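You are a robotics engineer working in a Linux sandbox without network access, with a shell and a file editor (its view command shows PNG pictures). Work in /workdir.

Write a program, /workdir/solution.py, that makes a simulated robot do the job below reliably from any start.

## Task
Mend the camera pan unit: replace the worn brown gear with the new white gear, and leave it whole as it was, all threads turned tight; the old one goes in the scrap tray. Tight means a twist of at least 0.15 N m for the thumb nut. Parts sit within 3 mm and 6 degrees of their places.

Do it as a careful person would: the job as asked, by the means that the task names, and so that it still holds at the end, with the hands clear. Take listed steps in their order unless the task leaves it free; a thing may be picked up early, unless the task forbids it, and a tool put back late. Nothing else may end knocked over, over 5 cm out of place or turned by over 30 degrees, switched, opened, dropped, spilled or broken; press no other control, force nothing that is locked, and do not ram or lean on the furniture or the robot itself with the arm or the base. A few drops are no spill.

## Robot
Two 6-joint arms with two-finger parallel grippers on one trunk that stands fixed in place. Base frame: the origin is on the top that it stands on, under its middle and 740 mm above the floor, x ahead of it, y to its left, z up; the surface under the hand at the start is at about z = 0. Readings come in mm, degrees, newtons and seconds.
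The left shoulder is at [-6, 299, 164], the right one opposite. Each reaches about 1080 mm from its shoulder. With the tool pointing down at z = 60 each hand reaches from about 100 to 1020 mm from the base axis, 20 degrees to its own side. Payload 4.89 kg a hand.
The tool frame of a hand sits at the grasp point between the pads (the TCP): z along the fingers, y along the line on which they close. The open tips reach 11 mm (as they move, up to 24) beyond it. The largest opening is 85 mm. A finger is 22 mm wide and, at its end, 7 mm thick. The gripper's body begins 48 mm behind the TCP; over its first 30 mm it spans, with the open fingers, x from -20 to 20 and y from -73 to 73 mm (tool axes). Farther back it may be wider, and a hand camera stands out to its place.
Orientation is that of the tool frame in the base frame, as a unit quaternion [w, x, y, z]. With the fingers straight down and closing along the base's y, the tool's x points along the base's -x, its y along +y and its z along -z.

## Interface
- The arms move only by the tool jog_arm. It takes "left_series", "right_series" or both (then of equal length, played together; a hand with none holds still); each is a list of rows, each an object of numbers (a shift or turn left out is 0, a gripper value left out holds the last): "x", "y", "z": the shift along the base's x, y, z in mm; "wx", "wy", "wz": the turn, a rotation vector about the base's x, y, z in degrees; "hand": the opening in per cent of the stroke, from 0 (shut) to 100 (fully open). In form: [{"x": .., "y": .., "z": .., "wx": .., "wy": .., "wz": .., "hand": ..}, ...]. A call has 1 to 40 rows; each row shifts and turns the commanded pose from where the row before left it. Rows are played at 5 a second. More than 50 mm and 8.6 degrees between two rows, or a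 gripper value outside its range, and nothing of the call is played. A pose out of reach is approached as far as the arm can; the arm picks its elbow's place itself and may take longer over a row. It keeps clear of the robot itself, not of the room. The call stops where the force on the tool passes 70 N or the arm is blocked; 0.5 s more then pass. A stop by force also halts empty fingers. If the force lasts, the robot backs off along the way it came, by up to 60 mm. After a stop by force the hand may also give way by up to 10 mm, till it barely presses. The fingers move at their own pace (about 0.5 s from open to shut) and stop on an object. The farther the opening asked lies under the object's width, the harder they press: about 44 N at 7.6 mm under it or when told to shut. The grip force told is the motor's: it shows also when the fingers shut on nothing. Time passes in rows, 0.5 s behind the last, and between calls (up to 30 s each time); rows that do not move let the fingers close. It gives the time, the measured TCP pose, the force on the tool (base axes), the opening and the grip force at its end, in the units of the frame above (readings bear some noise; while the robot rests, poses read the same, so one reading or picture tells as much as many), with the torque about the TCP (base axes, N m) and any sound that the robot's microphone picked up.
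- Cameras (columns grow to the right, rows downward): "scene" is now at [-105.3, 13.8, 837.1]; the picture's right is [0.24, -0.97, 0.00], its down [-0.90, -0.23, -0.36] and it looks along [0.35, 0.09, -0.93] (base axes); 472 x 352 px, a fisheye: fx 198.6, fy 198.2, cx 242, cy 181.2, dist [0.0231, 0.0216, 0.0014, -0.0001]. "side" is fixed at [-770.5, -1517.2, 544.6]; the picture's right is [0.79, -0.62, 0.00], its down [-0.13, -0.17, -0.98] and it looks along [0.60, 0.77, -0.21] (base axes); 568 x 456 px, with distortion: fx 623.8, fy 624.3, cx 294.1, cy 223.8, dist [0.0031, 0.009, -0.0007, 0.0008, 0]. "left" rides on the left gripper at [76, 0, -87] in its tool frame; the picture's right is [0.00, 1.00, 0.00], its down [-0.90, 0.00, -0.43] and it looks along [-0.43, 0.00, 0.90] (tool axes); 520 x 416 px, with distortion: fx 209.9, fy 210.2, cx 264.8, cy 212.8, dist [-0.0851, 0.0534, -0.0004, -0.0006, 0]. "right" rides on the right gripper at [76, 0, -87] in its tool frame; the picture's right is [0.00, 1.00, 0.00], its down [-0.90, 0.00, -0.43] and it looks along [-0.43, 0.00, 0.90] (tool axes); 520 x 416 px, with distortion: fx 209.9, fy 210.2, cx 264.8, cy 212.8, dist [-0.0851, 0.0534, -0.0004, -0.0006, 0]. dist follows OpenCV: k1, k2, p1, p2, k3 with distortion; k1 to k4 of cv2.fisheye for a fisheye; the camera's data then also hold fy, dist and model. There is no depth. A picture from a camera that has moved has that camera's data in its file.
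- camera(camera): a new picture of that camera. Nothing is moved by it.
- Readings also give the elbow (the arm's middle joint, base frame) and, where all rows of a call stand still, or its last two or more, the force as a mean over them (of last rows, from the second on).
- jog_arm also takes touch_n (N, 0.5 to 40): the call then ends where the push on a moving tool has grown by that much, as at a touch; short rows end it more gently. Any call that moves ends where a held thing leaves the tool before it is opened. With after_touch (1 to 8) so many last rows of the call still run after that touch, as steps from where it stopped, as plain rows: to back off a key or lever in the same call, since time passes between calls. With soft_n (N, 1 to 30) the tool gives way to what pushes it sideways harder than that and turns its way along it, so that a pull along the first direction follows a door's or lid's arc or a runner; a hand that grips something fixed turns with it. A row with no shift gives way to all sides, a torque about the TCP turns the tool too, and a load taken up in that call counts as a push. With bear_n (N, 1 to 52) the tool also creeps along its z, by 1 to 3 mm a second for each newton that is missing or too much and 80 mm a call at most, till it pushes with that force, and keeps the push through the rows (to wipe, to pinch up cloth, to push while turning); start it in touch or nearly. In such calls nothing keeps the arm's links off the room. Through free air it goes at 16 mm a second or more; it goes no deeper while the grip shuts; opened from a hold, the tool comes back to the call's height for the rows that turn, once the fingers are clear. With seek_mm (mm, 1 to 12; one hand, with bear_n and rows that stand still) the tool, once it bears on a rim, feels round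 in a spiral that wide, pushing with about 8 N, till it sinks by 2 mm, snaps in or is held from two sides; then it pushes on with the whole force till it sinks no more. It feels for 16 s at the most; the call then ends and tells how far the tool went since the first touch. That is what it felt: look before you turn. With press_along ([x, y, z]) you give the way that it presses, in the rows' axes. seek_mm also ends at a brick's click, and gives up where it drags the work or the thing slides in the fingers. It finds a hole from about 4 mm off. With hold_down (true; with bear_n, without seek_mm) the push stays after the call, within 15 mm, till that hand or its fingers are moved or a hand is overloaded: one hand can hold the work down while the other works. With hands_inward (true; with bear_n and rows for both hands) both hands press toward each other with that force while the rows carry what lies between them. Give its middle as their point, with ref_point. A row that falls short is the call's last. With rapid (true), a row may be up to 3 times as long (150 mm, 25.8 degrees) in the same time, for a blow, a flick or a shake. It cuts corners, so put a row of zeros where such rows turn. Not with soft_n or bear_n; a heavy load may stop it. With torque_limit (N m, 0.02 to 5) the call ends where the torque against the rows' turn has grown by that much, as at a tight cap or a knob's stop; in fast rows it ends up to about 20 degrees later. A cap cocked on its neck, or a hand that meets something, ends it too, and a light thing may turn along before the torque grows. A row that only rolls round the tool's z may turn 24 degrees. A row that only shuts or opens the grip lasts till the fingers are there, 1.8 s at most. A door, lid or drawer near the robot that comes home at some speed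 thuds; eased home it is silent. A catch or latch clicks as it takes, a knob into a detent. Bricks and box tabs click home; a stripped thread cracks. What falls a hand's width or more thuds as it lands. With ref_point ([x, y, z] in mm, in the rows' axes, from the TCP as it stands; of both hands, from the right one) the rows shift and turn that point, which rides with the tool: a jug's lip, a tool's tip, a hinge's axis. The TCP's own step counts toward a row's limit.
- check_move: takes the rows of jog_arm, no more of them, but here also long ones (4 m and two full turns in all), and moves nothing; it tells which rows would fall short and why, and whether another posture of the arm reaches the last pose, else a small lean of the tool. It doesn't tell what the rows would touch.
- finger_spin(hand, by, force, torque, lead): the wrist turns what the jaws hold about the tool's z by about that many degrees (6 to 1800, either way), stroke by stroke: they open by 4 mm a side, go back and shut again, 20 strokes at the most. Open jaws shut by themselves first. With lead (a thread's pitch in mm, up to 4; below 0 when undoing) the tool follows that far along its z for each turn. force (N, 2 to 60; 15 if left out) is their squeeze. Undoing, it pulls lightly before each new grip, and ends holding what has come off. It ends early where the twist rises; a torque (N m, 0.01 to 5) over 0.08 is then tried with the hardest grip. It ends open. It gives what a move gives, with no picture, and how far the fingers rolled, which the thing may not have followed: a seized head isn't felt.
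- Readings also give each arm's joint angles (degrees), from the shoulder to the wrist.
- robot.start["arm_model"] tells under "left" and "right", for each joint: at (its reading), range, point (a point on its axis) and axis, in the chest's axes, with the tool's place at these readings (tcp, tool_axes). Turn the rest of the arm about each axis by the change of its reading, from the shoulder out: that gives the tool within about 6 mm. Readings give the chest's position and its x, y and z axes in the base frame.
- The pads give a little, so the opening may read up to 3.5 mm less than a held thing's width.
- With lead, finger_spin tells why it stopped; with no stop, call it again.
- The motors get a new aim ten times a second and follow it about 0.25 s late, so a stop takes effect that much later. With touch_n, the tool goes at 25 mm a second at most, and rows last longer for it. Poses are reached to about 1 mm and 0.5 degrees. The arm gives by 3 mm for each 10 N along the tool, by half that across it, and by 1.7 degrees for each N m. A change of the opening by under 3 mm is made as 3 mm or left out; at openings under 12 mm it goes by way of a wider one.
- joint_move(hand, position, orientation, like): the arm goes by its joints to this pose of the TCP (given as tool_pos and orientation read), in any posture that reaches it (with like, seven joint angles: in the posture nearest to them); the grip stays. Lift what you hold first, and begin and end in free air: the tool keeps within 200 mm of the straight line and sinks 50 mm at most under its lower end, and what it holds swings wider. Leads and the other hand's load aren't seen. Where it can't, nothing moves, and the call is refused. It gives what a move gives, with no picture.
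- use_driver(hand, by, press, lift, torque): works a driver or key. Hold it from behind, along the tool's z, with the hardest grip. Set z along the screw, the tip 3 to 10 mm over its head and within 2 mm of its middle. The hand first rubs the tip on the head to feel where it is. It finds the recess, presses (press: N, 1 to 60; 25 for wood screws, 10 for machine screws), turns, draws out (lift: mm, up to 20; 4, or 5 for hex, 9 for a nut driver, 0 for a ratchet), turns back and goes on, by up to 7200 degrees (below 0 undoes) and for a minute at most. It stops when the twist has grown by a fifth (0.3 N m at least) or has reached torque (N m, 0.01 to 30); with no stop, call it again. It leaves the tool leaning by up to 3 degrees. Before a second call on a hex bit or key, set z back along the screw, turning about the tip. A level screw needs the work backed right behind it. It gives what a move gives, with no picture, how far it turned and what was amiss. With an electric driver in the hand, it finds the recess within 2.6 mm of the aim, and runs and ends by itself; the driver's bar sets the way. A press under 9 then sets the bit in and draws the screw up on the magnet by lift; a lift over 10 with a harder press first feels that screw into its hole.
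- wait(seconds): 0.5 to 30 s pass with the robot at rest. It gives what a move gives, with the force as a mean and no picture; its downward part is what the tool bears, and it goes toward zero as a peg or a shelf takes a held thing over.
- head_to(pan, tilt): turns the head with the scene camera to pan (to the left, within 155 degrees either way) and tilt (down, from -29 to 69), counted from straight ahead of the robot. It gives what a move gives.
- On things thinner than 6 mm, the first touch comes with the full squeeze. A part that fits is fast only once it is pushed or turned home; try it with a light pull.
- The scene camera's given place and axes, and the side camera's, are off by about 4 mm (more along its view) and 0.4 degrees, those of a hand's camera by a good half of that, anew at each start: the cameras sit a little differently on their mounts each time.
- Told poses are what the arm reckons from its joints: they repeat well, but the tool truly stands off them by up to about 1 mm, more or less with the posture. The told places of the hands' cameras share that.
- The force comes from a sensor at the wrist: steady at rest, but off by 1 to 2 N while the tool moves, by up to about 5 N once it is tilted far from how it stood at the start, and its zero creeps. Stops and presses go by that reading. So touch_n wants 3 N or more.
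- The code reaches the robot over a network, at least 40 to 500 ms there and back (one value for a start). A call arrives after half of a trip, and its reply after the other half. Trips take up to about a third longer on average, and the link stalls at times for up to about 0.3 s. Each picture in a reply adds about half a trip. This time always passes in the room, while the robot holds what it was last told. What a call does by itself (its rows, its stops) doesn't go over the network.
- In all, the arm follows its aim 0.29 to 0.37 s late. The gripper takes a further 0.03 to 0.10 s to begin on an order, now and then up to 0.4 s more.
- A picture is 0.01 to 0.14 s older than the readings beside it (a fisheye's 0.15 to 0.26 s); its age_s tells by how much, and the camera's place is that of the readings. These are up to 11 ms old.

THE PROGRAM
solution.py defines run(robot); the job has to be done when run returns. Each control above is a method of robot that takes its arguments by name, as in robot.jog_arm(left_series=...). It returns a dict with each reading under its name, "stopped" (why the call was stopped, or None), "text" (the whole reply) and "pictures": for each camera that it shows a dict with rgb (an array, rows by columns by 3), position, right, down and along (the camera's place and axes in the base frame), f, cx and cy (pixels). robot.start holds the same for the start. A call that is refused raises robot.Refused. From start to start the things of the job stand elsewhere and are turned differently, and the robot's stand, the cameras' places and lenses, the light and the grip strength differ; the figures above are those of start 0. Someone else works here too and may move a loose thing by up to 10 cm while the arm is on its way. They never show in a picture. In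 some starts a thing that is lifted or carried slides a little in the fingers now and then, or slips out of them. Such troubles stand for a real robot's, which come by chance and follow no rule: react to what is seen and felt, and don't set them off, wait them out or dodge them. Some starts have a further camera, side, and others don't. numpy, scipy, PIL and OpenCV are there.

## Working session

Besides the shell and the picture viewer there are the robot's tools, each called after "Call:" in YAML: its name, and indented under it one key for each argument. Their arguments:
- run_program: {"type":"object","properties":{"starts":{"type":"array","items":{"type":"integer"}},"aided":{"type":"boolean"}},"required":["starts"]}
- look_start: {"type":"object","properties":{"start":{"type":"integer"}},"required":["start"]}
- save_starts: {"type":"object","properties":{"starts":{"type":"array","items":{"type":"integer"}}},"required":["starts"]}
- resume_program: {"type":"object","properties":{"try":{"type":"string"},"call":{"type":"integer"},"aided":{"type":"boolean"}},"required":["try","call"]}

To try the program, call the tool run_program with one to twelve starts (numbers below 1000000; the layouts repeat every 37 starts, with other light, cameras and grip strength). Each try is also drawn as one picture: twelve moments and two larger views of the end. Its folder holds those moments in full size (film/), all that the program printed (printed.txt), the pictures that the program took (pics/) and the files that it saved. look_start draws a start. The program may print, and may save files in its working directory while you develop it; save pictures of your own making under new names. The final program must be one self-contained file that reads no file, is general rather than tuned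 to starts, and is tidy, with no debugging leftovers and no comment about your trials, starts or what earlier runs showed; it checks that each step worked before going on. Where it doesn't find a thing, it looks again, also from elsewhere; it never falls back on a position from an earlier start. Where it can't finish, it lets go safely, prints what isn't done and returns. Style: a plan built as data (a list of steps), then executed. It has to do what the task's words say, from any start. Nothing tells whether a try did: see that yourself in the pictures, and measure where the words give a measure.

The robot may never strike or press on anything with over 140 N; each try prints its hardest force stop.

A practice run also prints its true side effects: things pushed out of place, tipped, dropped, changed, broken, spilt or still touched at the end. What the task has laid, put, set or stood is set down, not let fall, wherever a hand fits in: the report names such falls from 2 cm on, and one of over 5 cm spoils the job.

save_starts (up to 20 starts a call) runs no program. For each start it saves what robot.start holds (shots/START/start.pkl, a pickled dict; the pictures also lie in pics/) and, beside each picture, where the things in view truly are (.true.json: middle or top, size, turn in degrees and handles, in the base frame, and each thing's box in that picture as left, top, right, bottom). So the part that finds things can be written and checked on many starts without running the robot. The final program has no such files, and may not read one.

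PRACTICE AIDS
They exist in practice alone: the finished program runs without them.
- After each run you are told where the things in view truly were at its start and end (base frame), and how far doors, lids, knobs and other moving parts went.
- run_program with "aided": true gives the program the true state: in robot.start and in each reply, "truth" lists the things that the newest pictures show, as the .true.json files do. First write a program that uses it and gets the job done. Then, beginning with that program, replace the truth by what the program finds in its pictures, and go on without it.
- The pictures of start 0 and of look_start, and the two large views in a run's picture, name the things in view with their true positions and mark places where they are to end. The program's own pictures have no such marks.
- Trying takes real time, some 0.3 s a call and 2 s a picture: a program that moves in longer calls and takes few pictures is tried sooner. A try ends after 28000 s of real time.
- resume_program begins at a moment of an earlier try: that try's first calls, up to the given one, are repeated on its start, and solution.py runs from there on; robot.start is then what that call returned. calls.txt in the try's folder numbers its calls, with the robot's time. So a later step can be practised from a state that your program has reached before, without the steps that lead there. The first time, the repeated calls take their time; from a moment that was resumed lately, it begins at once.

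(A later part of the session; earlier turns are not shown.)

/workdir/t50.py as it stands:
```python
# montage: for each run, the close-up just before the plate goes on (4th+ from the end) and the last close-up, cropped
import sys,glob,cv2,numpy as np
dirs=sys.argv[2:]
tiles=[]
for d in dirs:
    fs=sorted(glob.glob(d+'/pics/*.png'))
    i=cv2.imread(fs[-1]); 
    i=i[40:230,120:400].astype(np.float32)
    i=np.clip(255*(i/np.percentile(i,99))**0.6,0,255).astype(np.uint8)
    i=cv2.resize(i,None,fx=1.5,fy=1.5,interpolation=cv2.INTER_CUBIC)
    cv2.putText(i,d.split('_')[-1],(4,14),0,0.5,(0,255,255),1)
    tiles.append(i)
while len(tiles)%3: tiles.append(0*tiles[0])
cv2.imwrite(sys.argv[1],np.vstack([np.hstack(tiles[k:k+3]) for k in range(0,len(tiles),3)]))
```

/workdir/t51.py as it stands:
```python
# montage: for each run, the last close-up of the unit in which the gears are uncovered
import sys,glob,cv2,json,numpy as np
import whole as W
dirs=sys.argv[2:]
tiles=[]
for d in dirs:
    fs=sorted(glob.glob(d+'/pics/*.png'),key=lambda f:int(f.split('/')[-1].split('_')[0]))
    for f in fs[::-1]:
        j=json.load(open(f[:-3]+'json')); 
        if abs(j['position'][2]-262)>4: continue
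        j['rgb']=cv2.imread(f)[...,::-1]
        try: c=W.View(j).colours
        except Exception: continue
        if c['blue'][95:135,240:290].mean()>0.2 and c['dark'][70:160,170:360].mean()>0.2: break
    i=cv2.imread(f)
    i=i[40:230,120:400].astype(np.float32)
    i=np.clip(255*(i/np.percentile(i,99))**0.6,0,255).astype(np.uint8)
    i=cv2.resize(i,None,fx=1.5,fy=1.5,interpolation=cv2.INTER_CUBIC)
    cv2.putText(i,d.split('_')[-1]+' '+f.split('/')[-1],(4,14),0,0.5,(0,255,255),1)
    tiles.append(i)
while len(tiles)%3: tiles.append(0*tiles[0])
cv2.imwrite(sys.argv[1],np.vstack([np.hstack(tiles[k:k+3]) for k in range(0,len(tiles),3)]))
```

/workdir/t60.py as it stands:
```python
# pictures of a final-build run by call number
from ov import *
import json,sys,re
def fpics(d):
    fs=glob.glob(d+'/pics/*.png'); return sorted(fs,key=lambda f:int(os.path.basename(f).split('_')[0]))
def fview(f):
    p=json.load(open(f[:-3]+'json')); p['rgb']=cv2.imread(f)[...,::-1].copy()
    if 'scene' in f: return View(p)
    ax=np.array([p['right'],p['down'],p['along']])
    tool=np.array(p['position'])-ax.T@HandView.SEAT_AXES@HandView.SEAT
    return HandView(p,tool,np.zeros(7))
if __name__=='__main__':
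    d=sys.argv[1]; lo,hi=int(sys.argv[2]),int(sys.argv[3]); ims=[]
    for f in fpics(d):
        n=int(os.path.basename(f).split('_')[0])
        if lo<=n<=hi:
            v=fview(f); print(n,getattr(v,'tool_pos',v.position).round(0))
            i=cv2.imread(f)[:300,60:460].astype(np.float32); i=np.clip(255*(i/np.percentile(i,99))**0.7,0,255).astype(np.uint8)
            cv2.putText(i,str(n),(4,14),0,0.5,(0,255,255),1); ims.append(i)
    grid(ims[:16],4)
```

View /workdir/v/d.png

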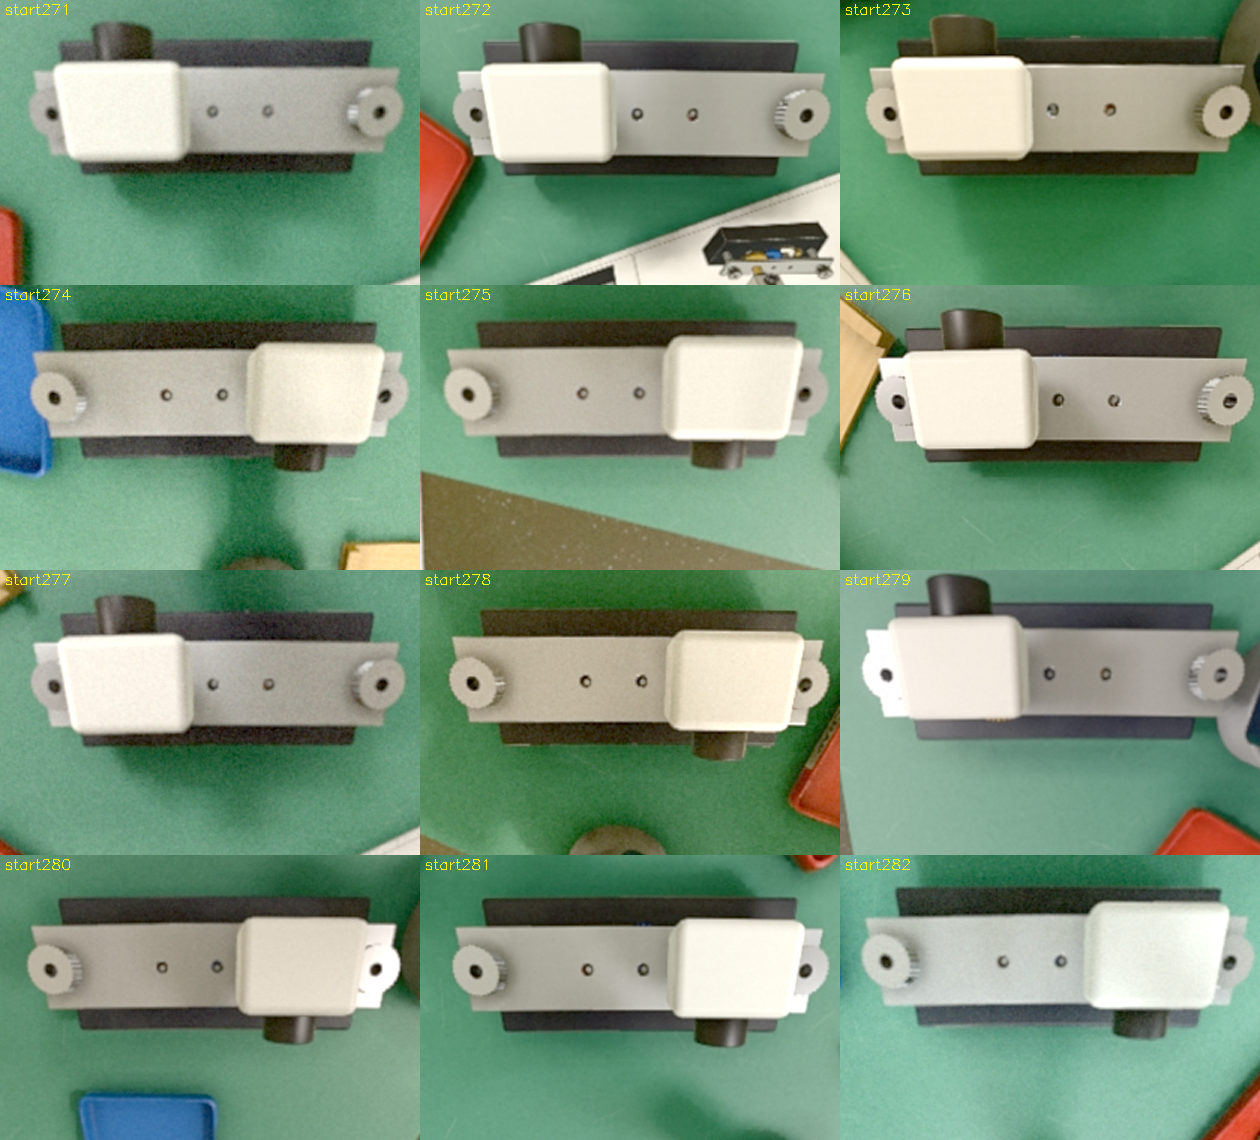

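View /workdir/v/b.png

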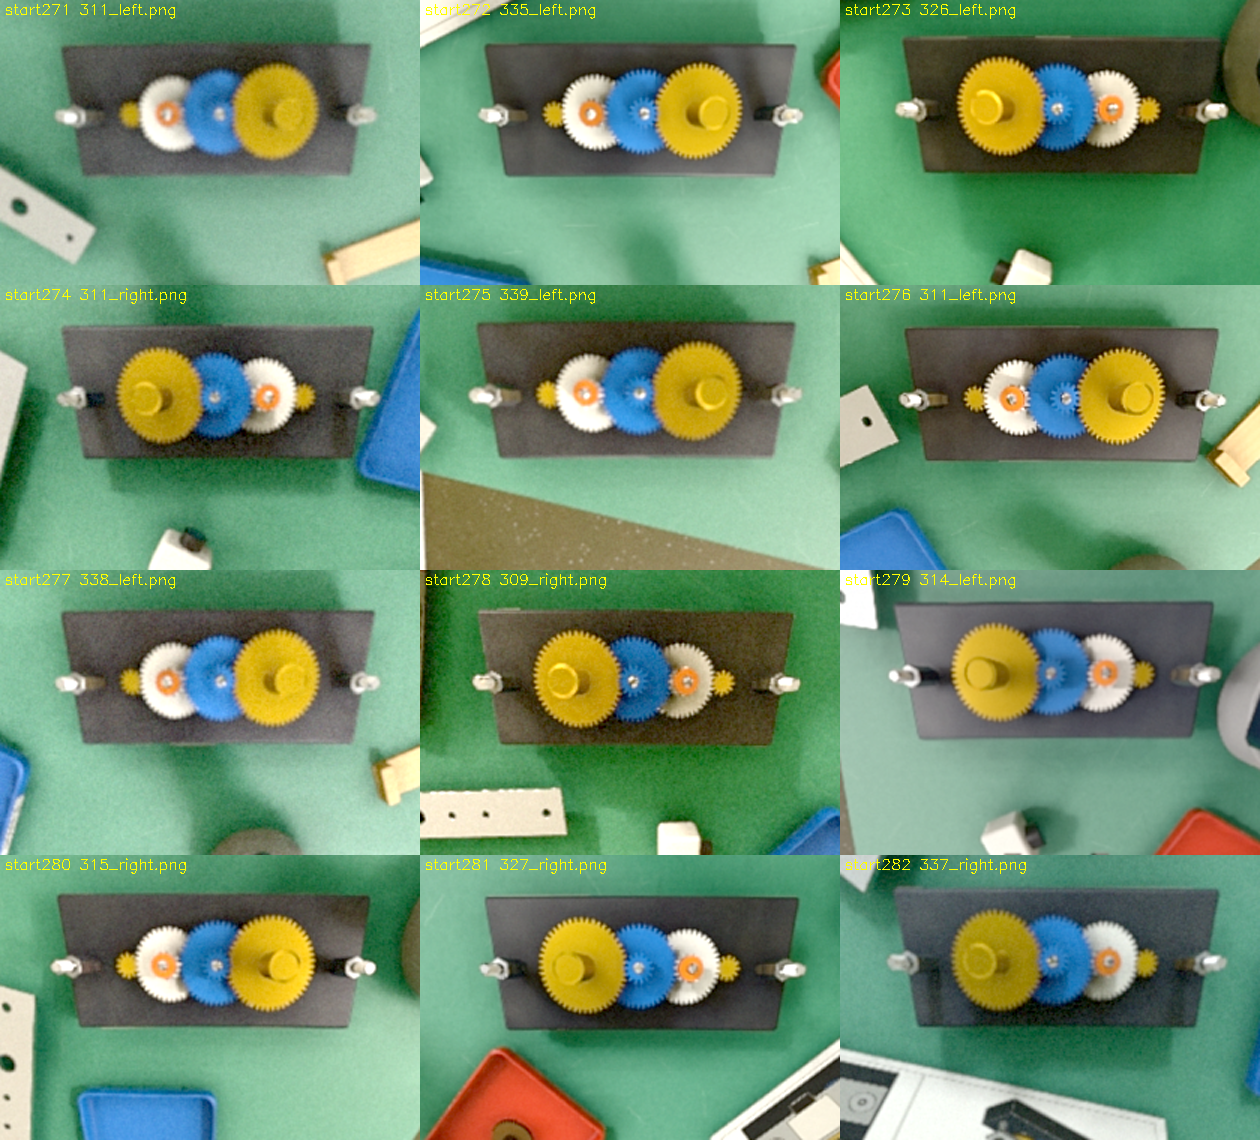

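View /workdir/v/c.png

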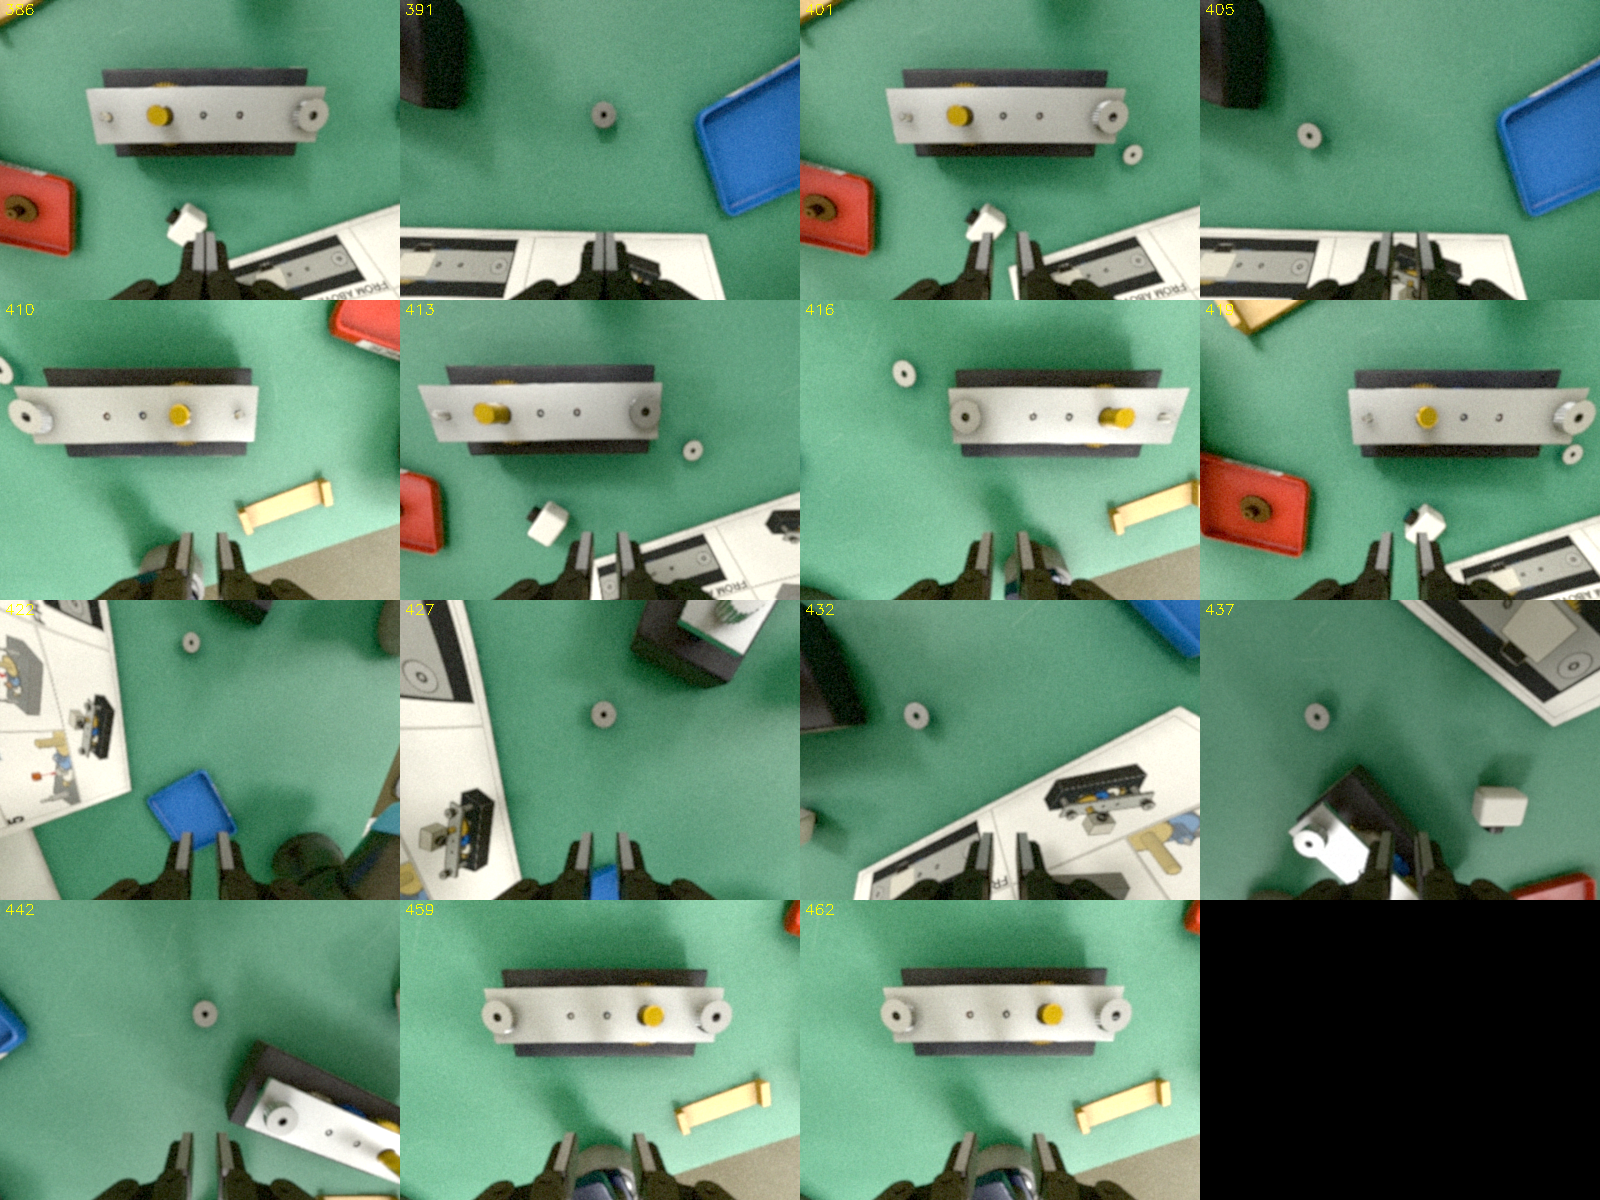

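View /workdir/v/a.png

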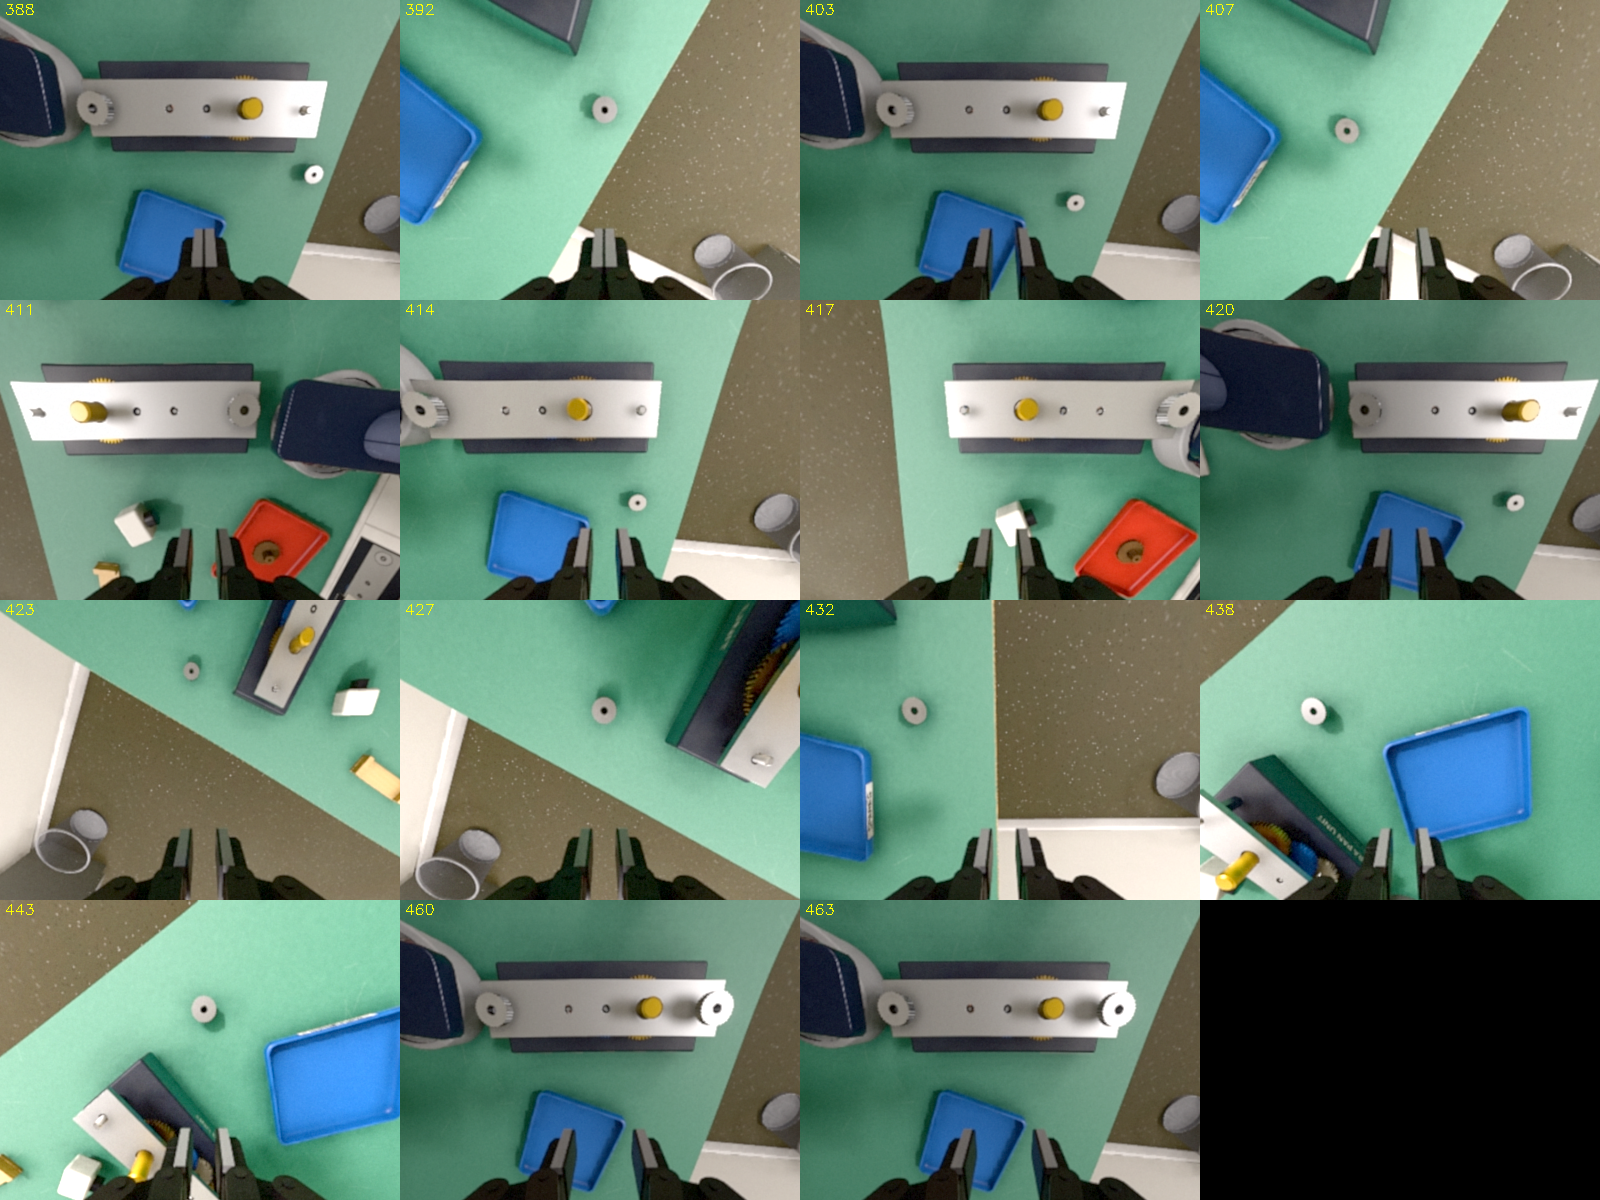

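Call:
run_program:
  starts: [283,284,285,286,287,288,289,290,291,292,293,294]

```text
start 283: the program ran to its end; ended at 1402 s after 473 calls; force stops 0; side effects: none; picture: runs/054_start283/film.png
truly, at the start (base frame, mm): pan unit housing middle [139.0, -37.0, 48.0], turned -79.0 degrees; white gear middle [141.0, 226.0, 15.0], turned -50.0 degrees; blue gear middle [140.0, -39.0, 65.0], turned -79.0 degrees; brass output gear middle [146.0, -70.0, 87.0], turned -79.0 degrees; bearing plate middle [139.0, -37.0, 81.0], turned -79.0 degrees; thumb nut middle [125.0, 40.0, 92.0], turned -79.0 degrees; thumb nut middle [154.0, -114.0, 92.0], turned -79.0 degrees; study camera middle [140.0, -71.0, 123.0], turned -79.0 degrees; worn brown gear middle [135.0, -11.0, 57.0], turned -79.0 degrees; pan scrap top [238.0, -289.0, 4.0], turned -74.0 degrees; pan unit leaflet middle [465.0, -72.0, 133.0], turned -91.0 degrees
truly, at the end (base frame, mm): pan unit housing middle [138.0, -36.0, 48.0], turned -79.0 degrees; white gear middle [133.0, -10.0, 57.0], turned 141.0 degrees; blue gear middle [138.0, -38.0, 65.0], turned -73.0 degrees; brass output gear middle [144.0, -69.0, 87.0], turned -143.0 degrees; bearing plate middle [137.0, -36.0, 81.0], turned -79.0 degrees; thumb nut middle [123.0, 40.0, 92.0], turned 79.0 degrees; thumb nut middle [153.0, -113.0, 92.0], turned -163.0 degrees; study camera middle [138.0, -70.0, 123.0], turned -79.0 degrees; worn brown gear middle [239.0, -289.0, 15.0], turned -90.0 degrees; pan scrap top [238.0, -289.0, 4.0], turned -74.0 degrees
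take off the brass output gear: the brass output gear slipped out of the fingers
The worn gear is in the scrap tray, and the unit is whole again with the new gear in it.

start 284: the program ran to its end; ended at 1385 s after 477 calls; force stops 0; side effects: none; picture: runs/054_start284/film.png
truly, at the start (base frame, mm): pan unit housing middle [248.0, -112.0, 48.0], turned -38.0 degrees; white gear middle [228.0, 160.0, 15.0], turned -110.0 degrees; blue gear middle [249.0, -113.0, 65.0], turned -38.0 degrees; brass output gear middle [274.0, -132.0, 87.0], turned -38.0 degrees; bearing plate middle [248.0, -112.0, 81.0], turned -38.0 degrees; thumb nut middle [186.0, -64.0, 92.0], turned -38.0 degrees; thumb nut middle [310.0, -159.0, 92.0], turned -38.0 degrees; study camera middle [270.0, -137.0, 123.0], turned -38.0 degrees; worn brown gear middle [226.0, -95.0, 57.0], turned -38.0 degrees; pan scrap top [249.0, -440.0, 4.0], turned -118.0 degrees; pan unit leaflet middle [473.0, -222.0, 133.0], turned -89.0 degrees; spares tray middle [228.0, 160.0, 9.0], turned -110.0 degrees; scrap tray middle [249.0, -440.0, 9.0], turned -118.0 degrees
truly, at the end (base frame, mm): pan unit housing middle [244.0, -115.0, 48.0], turned -36.0 degrees; white gear middle [223.0, -99.0, 57.0], turned 144.0 degrees; blue gear middle [246.0, -116.0, 65.0], turned -37.0 degrees; brass output gear middle [271.0, -135.0, 87.0], turned -36.0 degrees; bearing plate middle [245.0, -115.0, 81.0], turned -36.0 degrees; thumb nut middle [181.0, -69.0, 92.0], turned 72.0 degrees; thumb nut middle [307.0, -161.0, 92.0], turned -80.0 degrees; study camera middle [268.0, -140.0, 123.0], turned -36.0 degrees; worn brown gear middle [250.0, -441.0, 15.0], turned -90.0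 degrees; pan scrap top [249.0, -440.0, 4.0], turned -118.0 degrees
scrap the worn brown gear: the right hand has no room or reach
The worn gear is in the scrap tray, and the unit is whole again with the new gear in it.

start 285: the program ran to its end; ended at 1337 s after 447 calls; force stops 0; side effects: none; picture: runs/054_start285/film.png
truly, at the start (base frame, mm): pan unit housing middle [157.0, 22.0, 48.0], turned -79.0 degrees; white gear middle [327.0, 304.0, 15.0], turned -113.0 degrees; blue gear middle [158.0, 20.0, 65.0], turned -79.0 degrees; brass output gear middle [164.0, -10.0, 87.0], turned -79.0 degrees; bearing plate middle [157.0, 22.0, 81.0], turned -79.0 degrees; thumb nut middle [142.0, 99.0, 92.0], turned -79.0 degrees; thumb nut middle [173.0, -54.0, 92.0], turned -79.0 degrees; study camera middle [158.0, -11.0, 123.0], turned -79.0 degrees; worn brown gear middle [152.0, 49.0, 57.0], turned -79.0 degrees; pan scrap top [179.0, -195.0, 4.0], turned -131.0 degrees; pan unit leaflet middle [412.0, -36.0, 133.0], turned -97.0 degrees; spares tray middle [327.0, 304.0, 9.0], turned -113.0 degrees
truly, at the end (base frame, mm): pan unit housing middle [155.0, 21.0, 48.0], turned -79.0 degrees; white gear middle [151.0, 47.0, 57.0], turned 103.0 degrees; blue gear middle [156.0, 19.0, 65.0], turned -79.0 degrees; brass output gear middle [162.0, -11.0, 87.0], turned -78.0 degrees; bearing plate middle [156.0, 22.0, 80.0], turned -79.0 degrees; thumb nut middle [140.0, 97.0, 92.0], turned -79.0 degrees; thumb nut middle [170.0, -56.0, 92.0], turned 180.0 degrees; study camera middle [156.0, -12.0, 123.0], turned -79.0 degrees; worn brown gear middle [179.0, -195.0, 15.0], turned -128.0 degrees; pan scrap top [179.0,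 -195.0, 4.0], turned -131.0 degrees
The worn gear is in the scrap tray, and the unit is whole again with the new gear in it.

start 286: the program ran to its end; ended at 1441 s after 478 calls; force stops 0; side effects: none; picture: runs/054_start286/film.png
truly, at the start (base frame, mm): pan unit housing middle [164.0, -52.0, 48.0], turned -138.0 degrees; white gear middle [135.0, 264.0, 15.0], turned -62.0 degrees; blue gear middle [163.0, -53.0, 65.0], turned -138.0 degrees; brass output gear middle [140.0, -74.0, 87.0], turned -138.0 degrees; bearing plate middle [164.0, -52.0, 81.0], turned -138.0 degrees; thumb nut middle [223.0, 0.0, 92.0], turned -138.0 degrees; thumb nut middle [106.0, -104.0, 92.0], turned -138.0 degrees; study camera middle [136.0, -69.0, 123.0], turned -138.0 degrees; worn brown gear middle [185.0, -34.0, 57.0], turned -138.0 degrees; pan scrap top [275.0, -350.0, 4.0], turned -100.0 degrees; pan unit leaflet middle [407.0, -36.0, 133.0], turned -96.0 degrees; scrap tray middle [275.0, -350.0, 9.0], turned -100.0 degrees
truly, at the end (base frame, mm): pan unit housing middle [162.0, -49.0, 48.0], turned -138.0 degrees; white gear middle [182.0, -32.0, 57.0], turned 20.0 degrees; blue gear middle [161.0, -51.0, 65.0], turned -145.0 degrees; brass output gear middle [138.0, -71.0, 87.0], turned -145.0 degrees; bearing plate middle [162.0, -50.0, 81.0], turned -138.0 degrees; thumb nut middle [221.0, 3.0, 92.0], turned -161.0 degrees; thumb nut middle [104.0, -101.0, 92.0], turned -164.0 degrees; study camera middle [134.0, -67.0, 123.0], turned -138.0 degrees; worn brown gear middle [293.0, -332.0, 15.0], turned 120.0 degrees; pan scrap top [275.0, -350.0, 4.0], turned -100.0 degrees
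scrap the worn brown gear: the left hand has no room or reach
The worn gear is in the scrap tray, and the unit is whole again with the new gear in it.

start 287: the program ran to its end; ended at 1490 s after 412 calls; force stops 0; side effects: none; picture: runs/054_start287/film.png
truly, at the start (base frame, mm): pan unit housing middle [185.0, 87.0, 48.0], turned -98.0 degrees; white gear middle [358.0, 254.0, 15.0], turned -94.0 degrees; blue gear middle [185.0, 85.0, 65.0], turned -98.0 degrees; brass output gear middle [180.0, 54.0, 87.0], turned -98.0 degrees; bearing plate middle [185.0, 87.0, 81.0], turned -98.0 degrees; thumb nut middle [197.0, 164.0, 92.0], turned -98.0 degrees; thumb nut middle [174.0, 10.0, 92.0], turned -98.0 degrees; study camera middle [174.0, 55.0, 123.0], turned -98.0 degrees; worn brown gear middle [189.0, 114.0, 57.0], turned -98.0 degrees; pan scrap top [207.0, -273.0, 4.0], turned -91.0 degrees; pan unit leaflet middle [505.0, -131.0, 133.0], turned -92.0 degrees; spares tray middle [358.0, 254.0, 9.0], turned -94.0 degrees
truly, at the end (base frame, mm): pan unit housing middle [182.0, 88.0, 48.0], turned -98.0 degrees; white gear middle [186.0, 114.0, 57.0], turned 88.0 degrees; blue gear middle [181.0, 86.0, 65.0], turned -98.0 degrees; brass output gear middle [178.0, 55.0, 87.0], turned -98.0 degrees; bearing plate middle [182.0, 88.0, 81.0], turned -99.0 degrees; thumb nut middle [194.0, 165.0, 92.0], turned 4.0 degrees; thumb nut middle [171.0, 11.0, 92.0], turned -7.0 degrees; study camera middle [172.0, 56.0, 123.0], turned -98.0 degrees; worn brown gear middle [207.0, -276.0, 15.0], turned -120.0 degrees; pan scrap top [207.0, -273.0, 4.0], turned -91.0 degrees
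The worn gear is in the scrap tray, and the unit is whole again with the new gear in it.

start 288: the program ran to its end; ended at 1460 s after 492 calls; force stops 0; side effects: none; picture: runs/054_start288/film.png
truly, at the start (base frame, mm): pan unit housing middle [229.0, -50.0, 48.0], turned -68.0 degrees; white gear middle [121.0, 256.0, 15.0], turned -93.0 degrees; blue gear middle [229.0, -52.0, 65.0], turned -68.0 degrees; brass output gear middle [241.0, -81.0, 87.0], turned -68.0 degrees; bearing plate middle [229.0, -50.0, 81.0], turned -68.0 degrees; thumb nut middle [200.0, 22.0, 92.0], turned -68.0 degrees; thumb nut middle [257.0, -123.0, 92.0], turned -68.0 degrees; study camera middle [235.0, -83.0, 123.0], turned -68.0 degrees; worn brown gear middle [219.0, -25.0, 57.0], turned -68.0 degrees; pan scrap top [230.0, -276.0, 4.0], turned -70.0 degrees; pan unit leaflet middle [468.0, 30.0, 133.0], turned -78.0 degrees
truly, at the end (base frame, mm): pan unit housing middle [227.0, -50.0, 48.0], turned -68.0 degrees; blue gear middle [228.0, -51.0, 65.0], turned -68.0 degrees; brass output gear middle [240.0, -80.0, 87.0], turned -68.0 degrees; bearing plate middle [228.0, -50.0, 80.0], turned -68.0 degrees; thumb nut middle [198.0, 23.0, 92.0], turned 165.0 degrees; thumb nut middle [256.0, -122.0, 92.0], turned -168.0 degrees; study camera middle [234.0, -83.0, 123.0], turned -68.0 degrees; worn brown gear middle [232.0, -274.0, 15.0], turned -90.0 degrees; pan scrap top [230.0, -276.0, 4.0], turned -70.0 degrees
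put on the thumb nut at the motor end: the fingers did not close on the thumb nut at the motor end
The worn gear is in the scrap tray, and the unit is whole again with the new gear in it.

start 289: the program ran to its end; ended at 1711 s after 637 calls; force stops 0; side effects: none; picture: runs/054_start289/film.png
truly, at the start (base frame, mm): pan unit housing middle [193.0, -234.0, 48.0], turned -128.0 degrees; white gear middle [295.0, 178.0, 15.0], turned -128.0 degrees; blue gear middle [192.0, -235.0, 65.0], turned -128.0 degrees; brass output gear middle [173.0, -260.0, 87.0], turned -128.0 degrees; bearing plate middle [193.0, -234.0, 81.0], turned -128.0 degrees; thumb nut middle [241.0, -172.0, 92.0], turned -128.0 degrees; thumb nut middle [145.0, -295.0, 92.0], turned -128.0 degrees; study camera middle [168.0, -256.0, 123.0], turned -128.0 degrees; worn brown gear middle [209.0, -212.0, 57.0], turned -128.0 degrees; pan scrap top [225.0, -444.0, 4.0], turned -86.0 degrees; pan unit leaflet middle [442.0, -156.0, 133.0], turned -86.0 degrees; spares tray middle [295.0, 178.0, 9.0], turned -128.0 degrees
truly, at the end (base frame, mm): pan unit housing middle [191.0, -232.0, 48.0], turned -128.0 degrees; white gear middle [208.0, -211.0, 57.0], turned 55.0 degrees; blue gear middle [190.0, -234.0, 65.0], turned -127.0 degrees; brass output gear middle [172.0, -258.0, 87.0], turned -127.0 degrees; bearing plate middle [192.0, -232.0, 80.0], turned -128.0 degrees; thumb nut middle [239.0, -170.0, 92.0], turned -48.0 degrees; thumb nut middle [144.0, -294.0, 92.0], turned -102.0 degrees; study camera middle [167.0, -255.0, 123.0], turned -127.0 degrees; worn brown gear middle [226.0, -442.0, 15.0], turned -150.0 degrees; pan scrap top [225.0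, -444.0, 4.0], turned -86.0 degrees
put on the study camera: the left hand has no room or reach
put on the study camera: the right hand has no room or reach
recover: the study camera slipped out of the fingers
put on the study camera: the fingers did not close on the study camera
The worn gear is in the scrap tray, and the unit is whole again with the new gear in it.

start 290: the program ran to its end; ended at 1272 s after 410 calls; force stops 0; side effects: none; picture: runs/054_start290/film.png
truly, at the start (base frame, mm): pan unit housing middle [153.0, -3.0, 48.0], turned -48.0 degrees; white gear middle [292.0, 311.0, 15.0], turned -93.0 degrees; blue gear middle [154.0, -4.0, 65.0], turned -48.0 degrees; brass output gear middle [175.0, -27.0, 87.0], turned -48.0 degrees; bearing plate middle [153.0, -3.0, 81.0], turned -48.0 degrees; thumb nut middle [101.0, 55.0, 92.0], turned -48.0 degrees; study camera middle [171.0, -31.0, 123.0], turned -48.0 degrees; worn brown gear middle [135.0, 17.0, 57.0], turned -48.0 degrees; pan scrap top [356.0, -352.0, 4.0], turned -108.0 degrees; pan unit leaflet middle [494.0, 9.0, 133.0], turned -84.0 degrees; scrap tray middle [356.0, -352.0, 9.0], turned -108.0 degrees; spares tray middle [292.0, 311.0, 9.0], turned -93.0 degrees
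truly, at the end (base frame, mm): pan unit housing middle [153.0, -1.0, 48.0], turned -48.0 degrees; white gear middle [135.0, 19.0, 57.0], turned 160.0 degrees; blue gear middle [154.0, -3.0, 65.0], turned -48.0 degrees; brass output gear middle [175.0, -26.0, 87.0], turned -50.0 degrees; bearing plate middle [153.0, -1.0, 80.0], turned -48.0 degrees; thumb nut middle [101.0, 57.0, 92.0], turned 23.0 degrees; thumb nut middle [205.0, -59.0, 92.0], turned 171.0 degrees; study camera middle [171.0, -30.0, 123.0], turned -48.0 degrees; worn brown gear middle [358.0, -353.0, 15.0], turned -60.0 degrees; pan scrap top [356.0, -352.0, 4.0], turned -108.0 degrees
The worn gear is in the scrap tray, and the unit is whole again with the new gear in it.

start 291: the program ran to its end; ended at 1322 s after 439 calls; force stops 0; side effects: none; picture: runs/054_start291/film.png
truly, at the start (base frame, mm): pan unit housing middle [286.0, 86.0, 48.0], turned -93.0 degrees; white gear middle [140.0, 212.0, 15.0], turned -84.0 degrees; blue gear middle [286.0, 84.0, 65.0], turned -93.0 degrees; brass output gear middle [284.0, 53.0, 87.0], turned -93.0 degrees; bearing plate middle [286.0, 86.0, 81.0], turned -93.0 degrees; thumb nut middle [289.0, 164.0, 92.0], turned -93.0 degrees; thumb nut middle [282.0, 8.0, 92.0], turned -93.0 degrees; study camera middle [278.0, 54.0, 123.0], turned -93.0 degrees; worn brown gear middle [287.0, 113.0, 57.0], turned -93.0 degrees; pan scrap top [191.0, -130.0, 4.0], turned -130.0 degrees; pan unit leaflet middle [462.0, -45.0, 133.0], turned -86.0 degrees; scrap tray middle [191.0, -130.0, 9.0], turned -130.0 degrees
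truly, at the end (base frame, mm): pan unit housing middle [283.0, 86.0, 48.0], turned -93.0 degrees; white gear middle [285.0, 113.0, 57.0], turned 83.0 degrees; blue gear middle [283.0, 84.0, 65.0], turned 86.0 degrees; brass output gear middle [282.0, 53.0, 87.0], turned -92.0 degrees; bearing plate middle [284.0, 86.0, 81.0], turned -93.0 degrees; thumb nut middle [288.0, 163.0, 92.0], turned -113.0 degrees; thumb nut middle [279.0, 8.0, 92.0], turned -120.0 degrees; study camera middle [276.0, 53.0, 123.0], turned -93.0 degrees; worn brown gear middle [191.0, -130.0, 15.0], turned -120.0 degrees; pan scrap top [191.0, -130.0, 4.0], turned -130.0 degrees
put on the blue gear: the fingers did not close on the blue gear
The worn gear is in the scrap tray, and the unit is whole again with the new gear in it.

start 292: the program ran to its end; ended at 1421 s after 412 calls; force stops 0; side effects: none; picture: runs/054_start292/film.png
truly, at the start (base frame, mm): pan unit housing middle [265.0, 54.0, 48.0], turned -64.0 degrees; white gear middle [221.0, 278.0, 15.0], turned -68.0 degrees; blue gear middle [266.0, 52.0, 65.0], turned -64.0 degrees; brass output gear middle [279.0, 24.0, 87.0], turned -64.0 degrees; bearing plate middle [265.0, 54.0, 81.0], turned -64.0 degrees; thumb nut middle [231.0, 124.0, 92.0], turned -64.0 degrees; thumb nut middle [299.0, -16.0, 92.0], turned -64.0 degrees; study camera middle [274.0, 22.0, 123.0], turned -64.0 degrees; worn brown gear middle [253.0, 78.0, 57.0], turned -64.0 degrees; pan scrap top [235.0, -202.0, 4.0], turned 165.0 degrees; pan unit leaflet middle [477.0, 45.0, 133.0], turned -87.0 degrees
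truly, at the end (base frame, mm): pan unit housing middle [262.0, 52.0, 48.0], turned -64.0 degrees; white gear middle [251.0, 76.0, 57.0], turned 118.0 degrees; blue gear middle [263.0, 50.0, 65.0], turned -64.0 degrees; brass output gear middle [277.0, 22.0, 87.0], turned -65.0 degrees; bearing plate middle [263.0, 52.0, 81.0], turned -64.0 degrees; thumb nut middle [229.0, 122.0, 92.0], turned 58.0 degrees; thumb nut middle [296.0, -18.0, 92.0], turned 86.0 degrees; study camera middle [272.0, 20.0, 123.0], turned -64.0 degrees; worn brown gear middle [235.0, -204.0, 15.0], turned -90.0 degrees; pan scrap top [235.0, -202.0, 4.0], turned 165.0 degrees
The worn gear is in the scrap tray, and the unit is whole again with the new gear in it.

start 293: the program ran to its end; ended at 1801 s after 614 calls; force stops 0; side effects: none; picture: runs/054_start293/film.png
truly, at the start (base frame, mm): pan unit housing middle [151.0, 55.0, 48.0], turned -70.0 degrees; white gear middle [205.0, 279.0, 15.0], turned -104.0 degrees; blue gear middle [152.0, 53.0, 65.0], turned -70.0 degrees; brass output gear middle [162.0, 24.0, 87.0], turned -70.0 degrees; bearing plate middle [151.0, 55.0, 81.0], turned -70.0 degrees; thumb nut middle [124.0, 128.0, 92.0], turned -70.0 degrees; thumb nut middle [178.0, -19.0, 92.0], turned -70.0 degrees; study camera middle [156.0, 22.0, 123.0], turned -70.0 degrees; worn brown gear middle [142.0, 80.0, 57.0], turned -70.0 degrees; pan scrap top [159.0, -214.0, 4.0], turned -68.0 degrees; pan unit leaflet middle [441.0, -93.0, 133.0], turned -74.0 degrees
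truly, at the end (base frame, mm): pan unit housing middle [149.0, 56.0, 48.0], turned -70.0 degrees; white gear middle [139.0, 81.0, 57.0], turned 103.0 degrees; blue gear middle [149.0, 54.0, 65.0], turned -69.0 degrees; brass output gear middle [160.0, 25.0, 87.0], turned -70.0 degrees; bearing plate middle [149.0, 56.0, 80.0], turned -70.0 degrees; thumb nut middle [121.0, 129.0, 92.0], turned 111.0 degrees; thumb nut middle [176.0, -18.0, 92.0], turned -34.0 degrees; study camera middle [155.0, 23.0, 123.0], turned -70.0 degrees; worn brown gear middle [160.0, -216.0, 15.0], turned -90.0 degrees; pan scrap top [159.0, -214.0, 4.0], turned -68.0 degrees
take off the thumb nut at the output end: the thumb nut at the output end slipped out of the fingers
take off the thumb nut at the output end: the right hand did not get where it was sent
put on the thumb nut at the motor end: the fingers did not close on the thumb nut at the motor end
The worn gear is in the scrap tray, and the unit is whole again with the new gear in it.

start 294: the program ran to its end; ended at 1494 s after 472 calls; force stops 0; side effects: none; picture: runs/054_start294/film.png
truly, at the start (base frame, mm): pan unit housing middle [152.0, -128.0, 48.0], turned -20.0 degrees; white gear middle [310.0, 199.0, 15.0], turned -83.0 degrees; blue gear middle [154.0, -128.0, 65.0], turned -20.0 degrees; brass output gear middle [183.0, -139.0, 87.0], turned -20.0 degrees; bearing plate middle [152.0, -128.0, 81.0], turned -20.0 degrees; thumb nut middle [78.0, -101.0, 92.0], turned -20.0 degrees; thumb nut middle [225.0, -155.0, 92.0], turned -20.0 degrees; study camera middle [180.0, -145.0, 123.0], turned -20.0 degrees; worn brown gear middle [126.0, -118.0, 57.0], turned -20.0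 degrees; pan scrap top [260.0, -389.0, 4.0], turned -84.0 degrees; pan unit leaflet middle [460.0, -247.0, 133.0], turned -95.0 degrees; scrap tray middle [260.0, -389.0, 9.0], turned -84.0 degrees
truly, at the end (base frame, mm): pan unit housing middle [151.0, -127.0, 48.0], turned -19.0 degrees; white gear middle [126.0, -118.0, 57.0], turned 157.0 degrees; blue gear middle [152.0, -128.0, 65.0], turned -20.0 degrees; brass output gear middle [182.0, -138.0, 87.0], turned -19.0 degrees; bearing plate middle [151.0, -127.0, 80.0], turned -19.0 degrees; thumb nut middle [77.0, -101.0, 92.0], turned 144.0 degrees; thumb nut middle [224.0, -153.0, 92.0], turned -105.0 degrees; study camera middle [180.0, -144.0, 123.0], turned -20.0 degrees; worn brown gear middle [260.0, -391.0, 15.0], turned -30.0 degrees; pan scrap top [260.0, -389.0, 4.0], turned -84.0 degrees
put on the thumb nut at the motor end: the left hand has no room or reach
The worn gear is in the scrap tray, and the unit is whole again with the new gear in it.
```

```bash
cd /workdir && python3 t50.py v/d.png runs/054_* && python3 t51.py v/b.png runs/054_* && python3 t60.py runs/054_start293 60 175
```

```text
62 [222.00  81.00 175.00]
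84 [117.00 -34.00 135.00]
88 [205.00 128.00 175.00]
91 [ 95.00 -17.00 175.00]
96 [239.00  34.00 176.00]
99 [106.00  91.00 175.00]
102 [156.00 -23.00 281.00]
107 [279.00  44.00 135.00]
112 [ 307.00 -138.00  135.00]
118 [303.00  75.00 136.00]
151 [ 78.00  31.00 289.00]
154 [ 65.00  71.00 174.00]
157 [ 93.00  -5.00 174.00]
160 [168.00  11.00 174.00]
164 [210.00 121.00 174.00]
167 [237.00  46.00 174.00]
170 [135.00 106.00 174.00]
174 [223.00 208.00 135.00]
```

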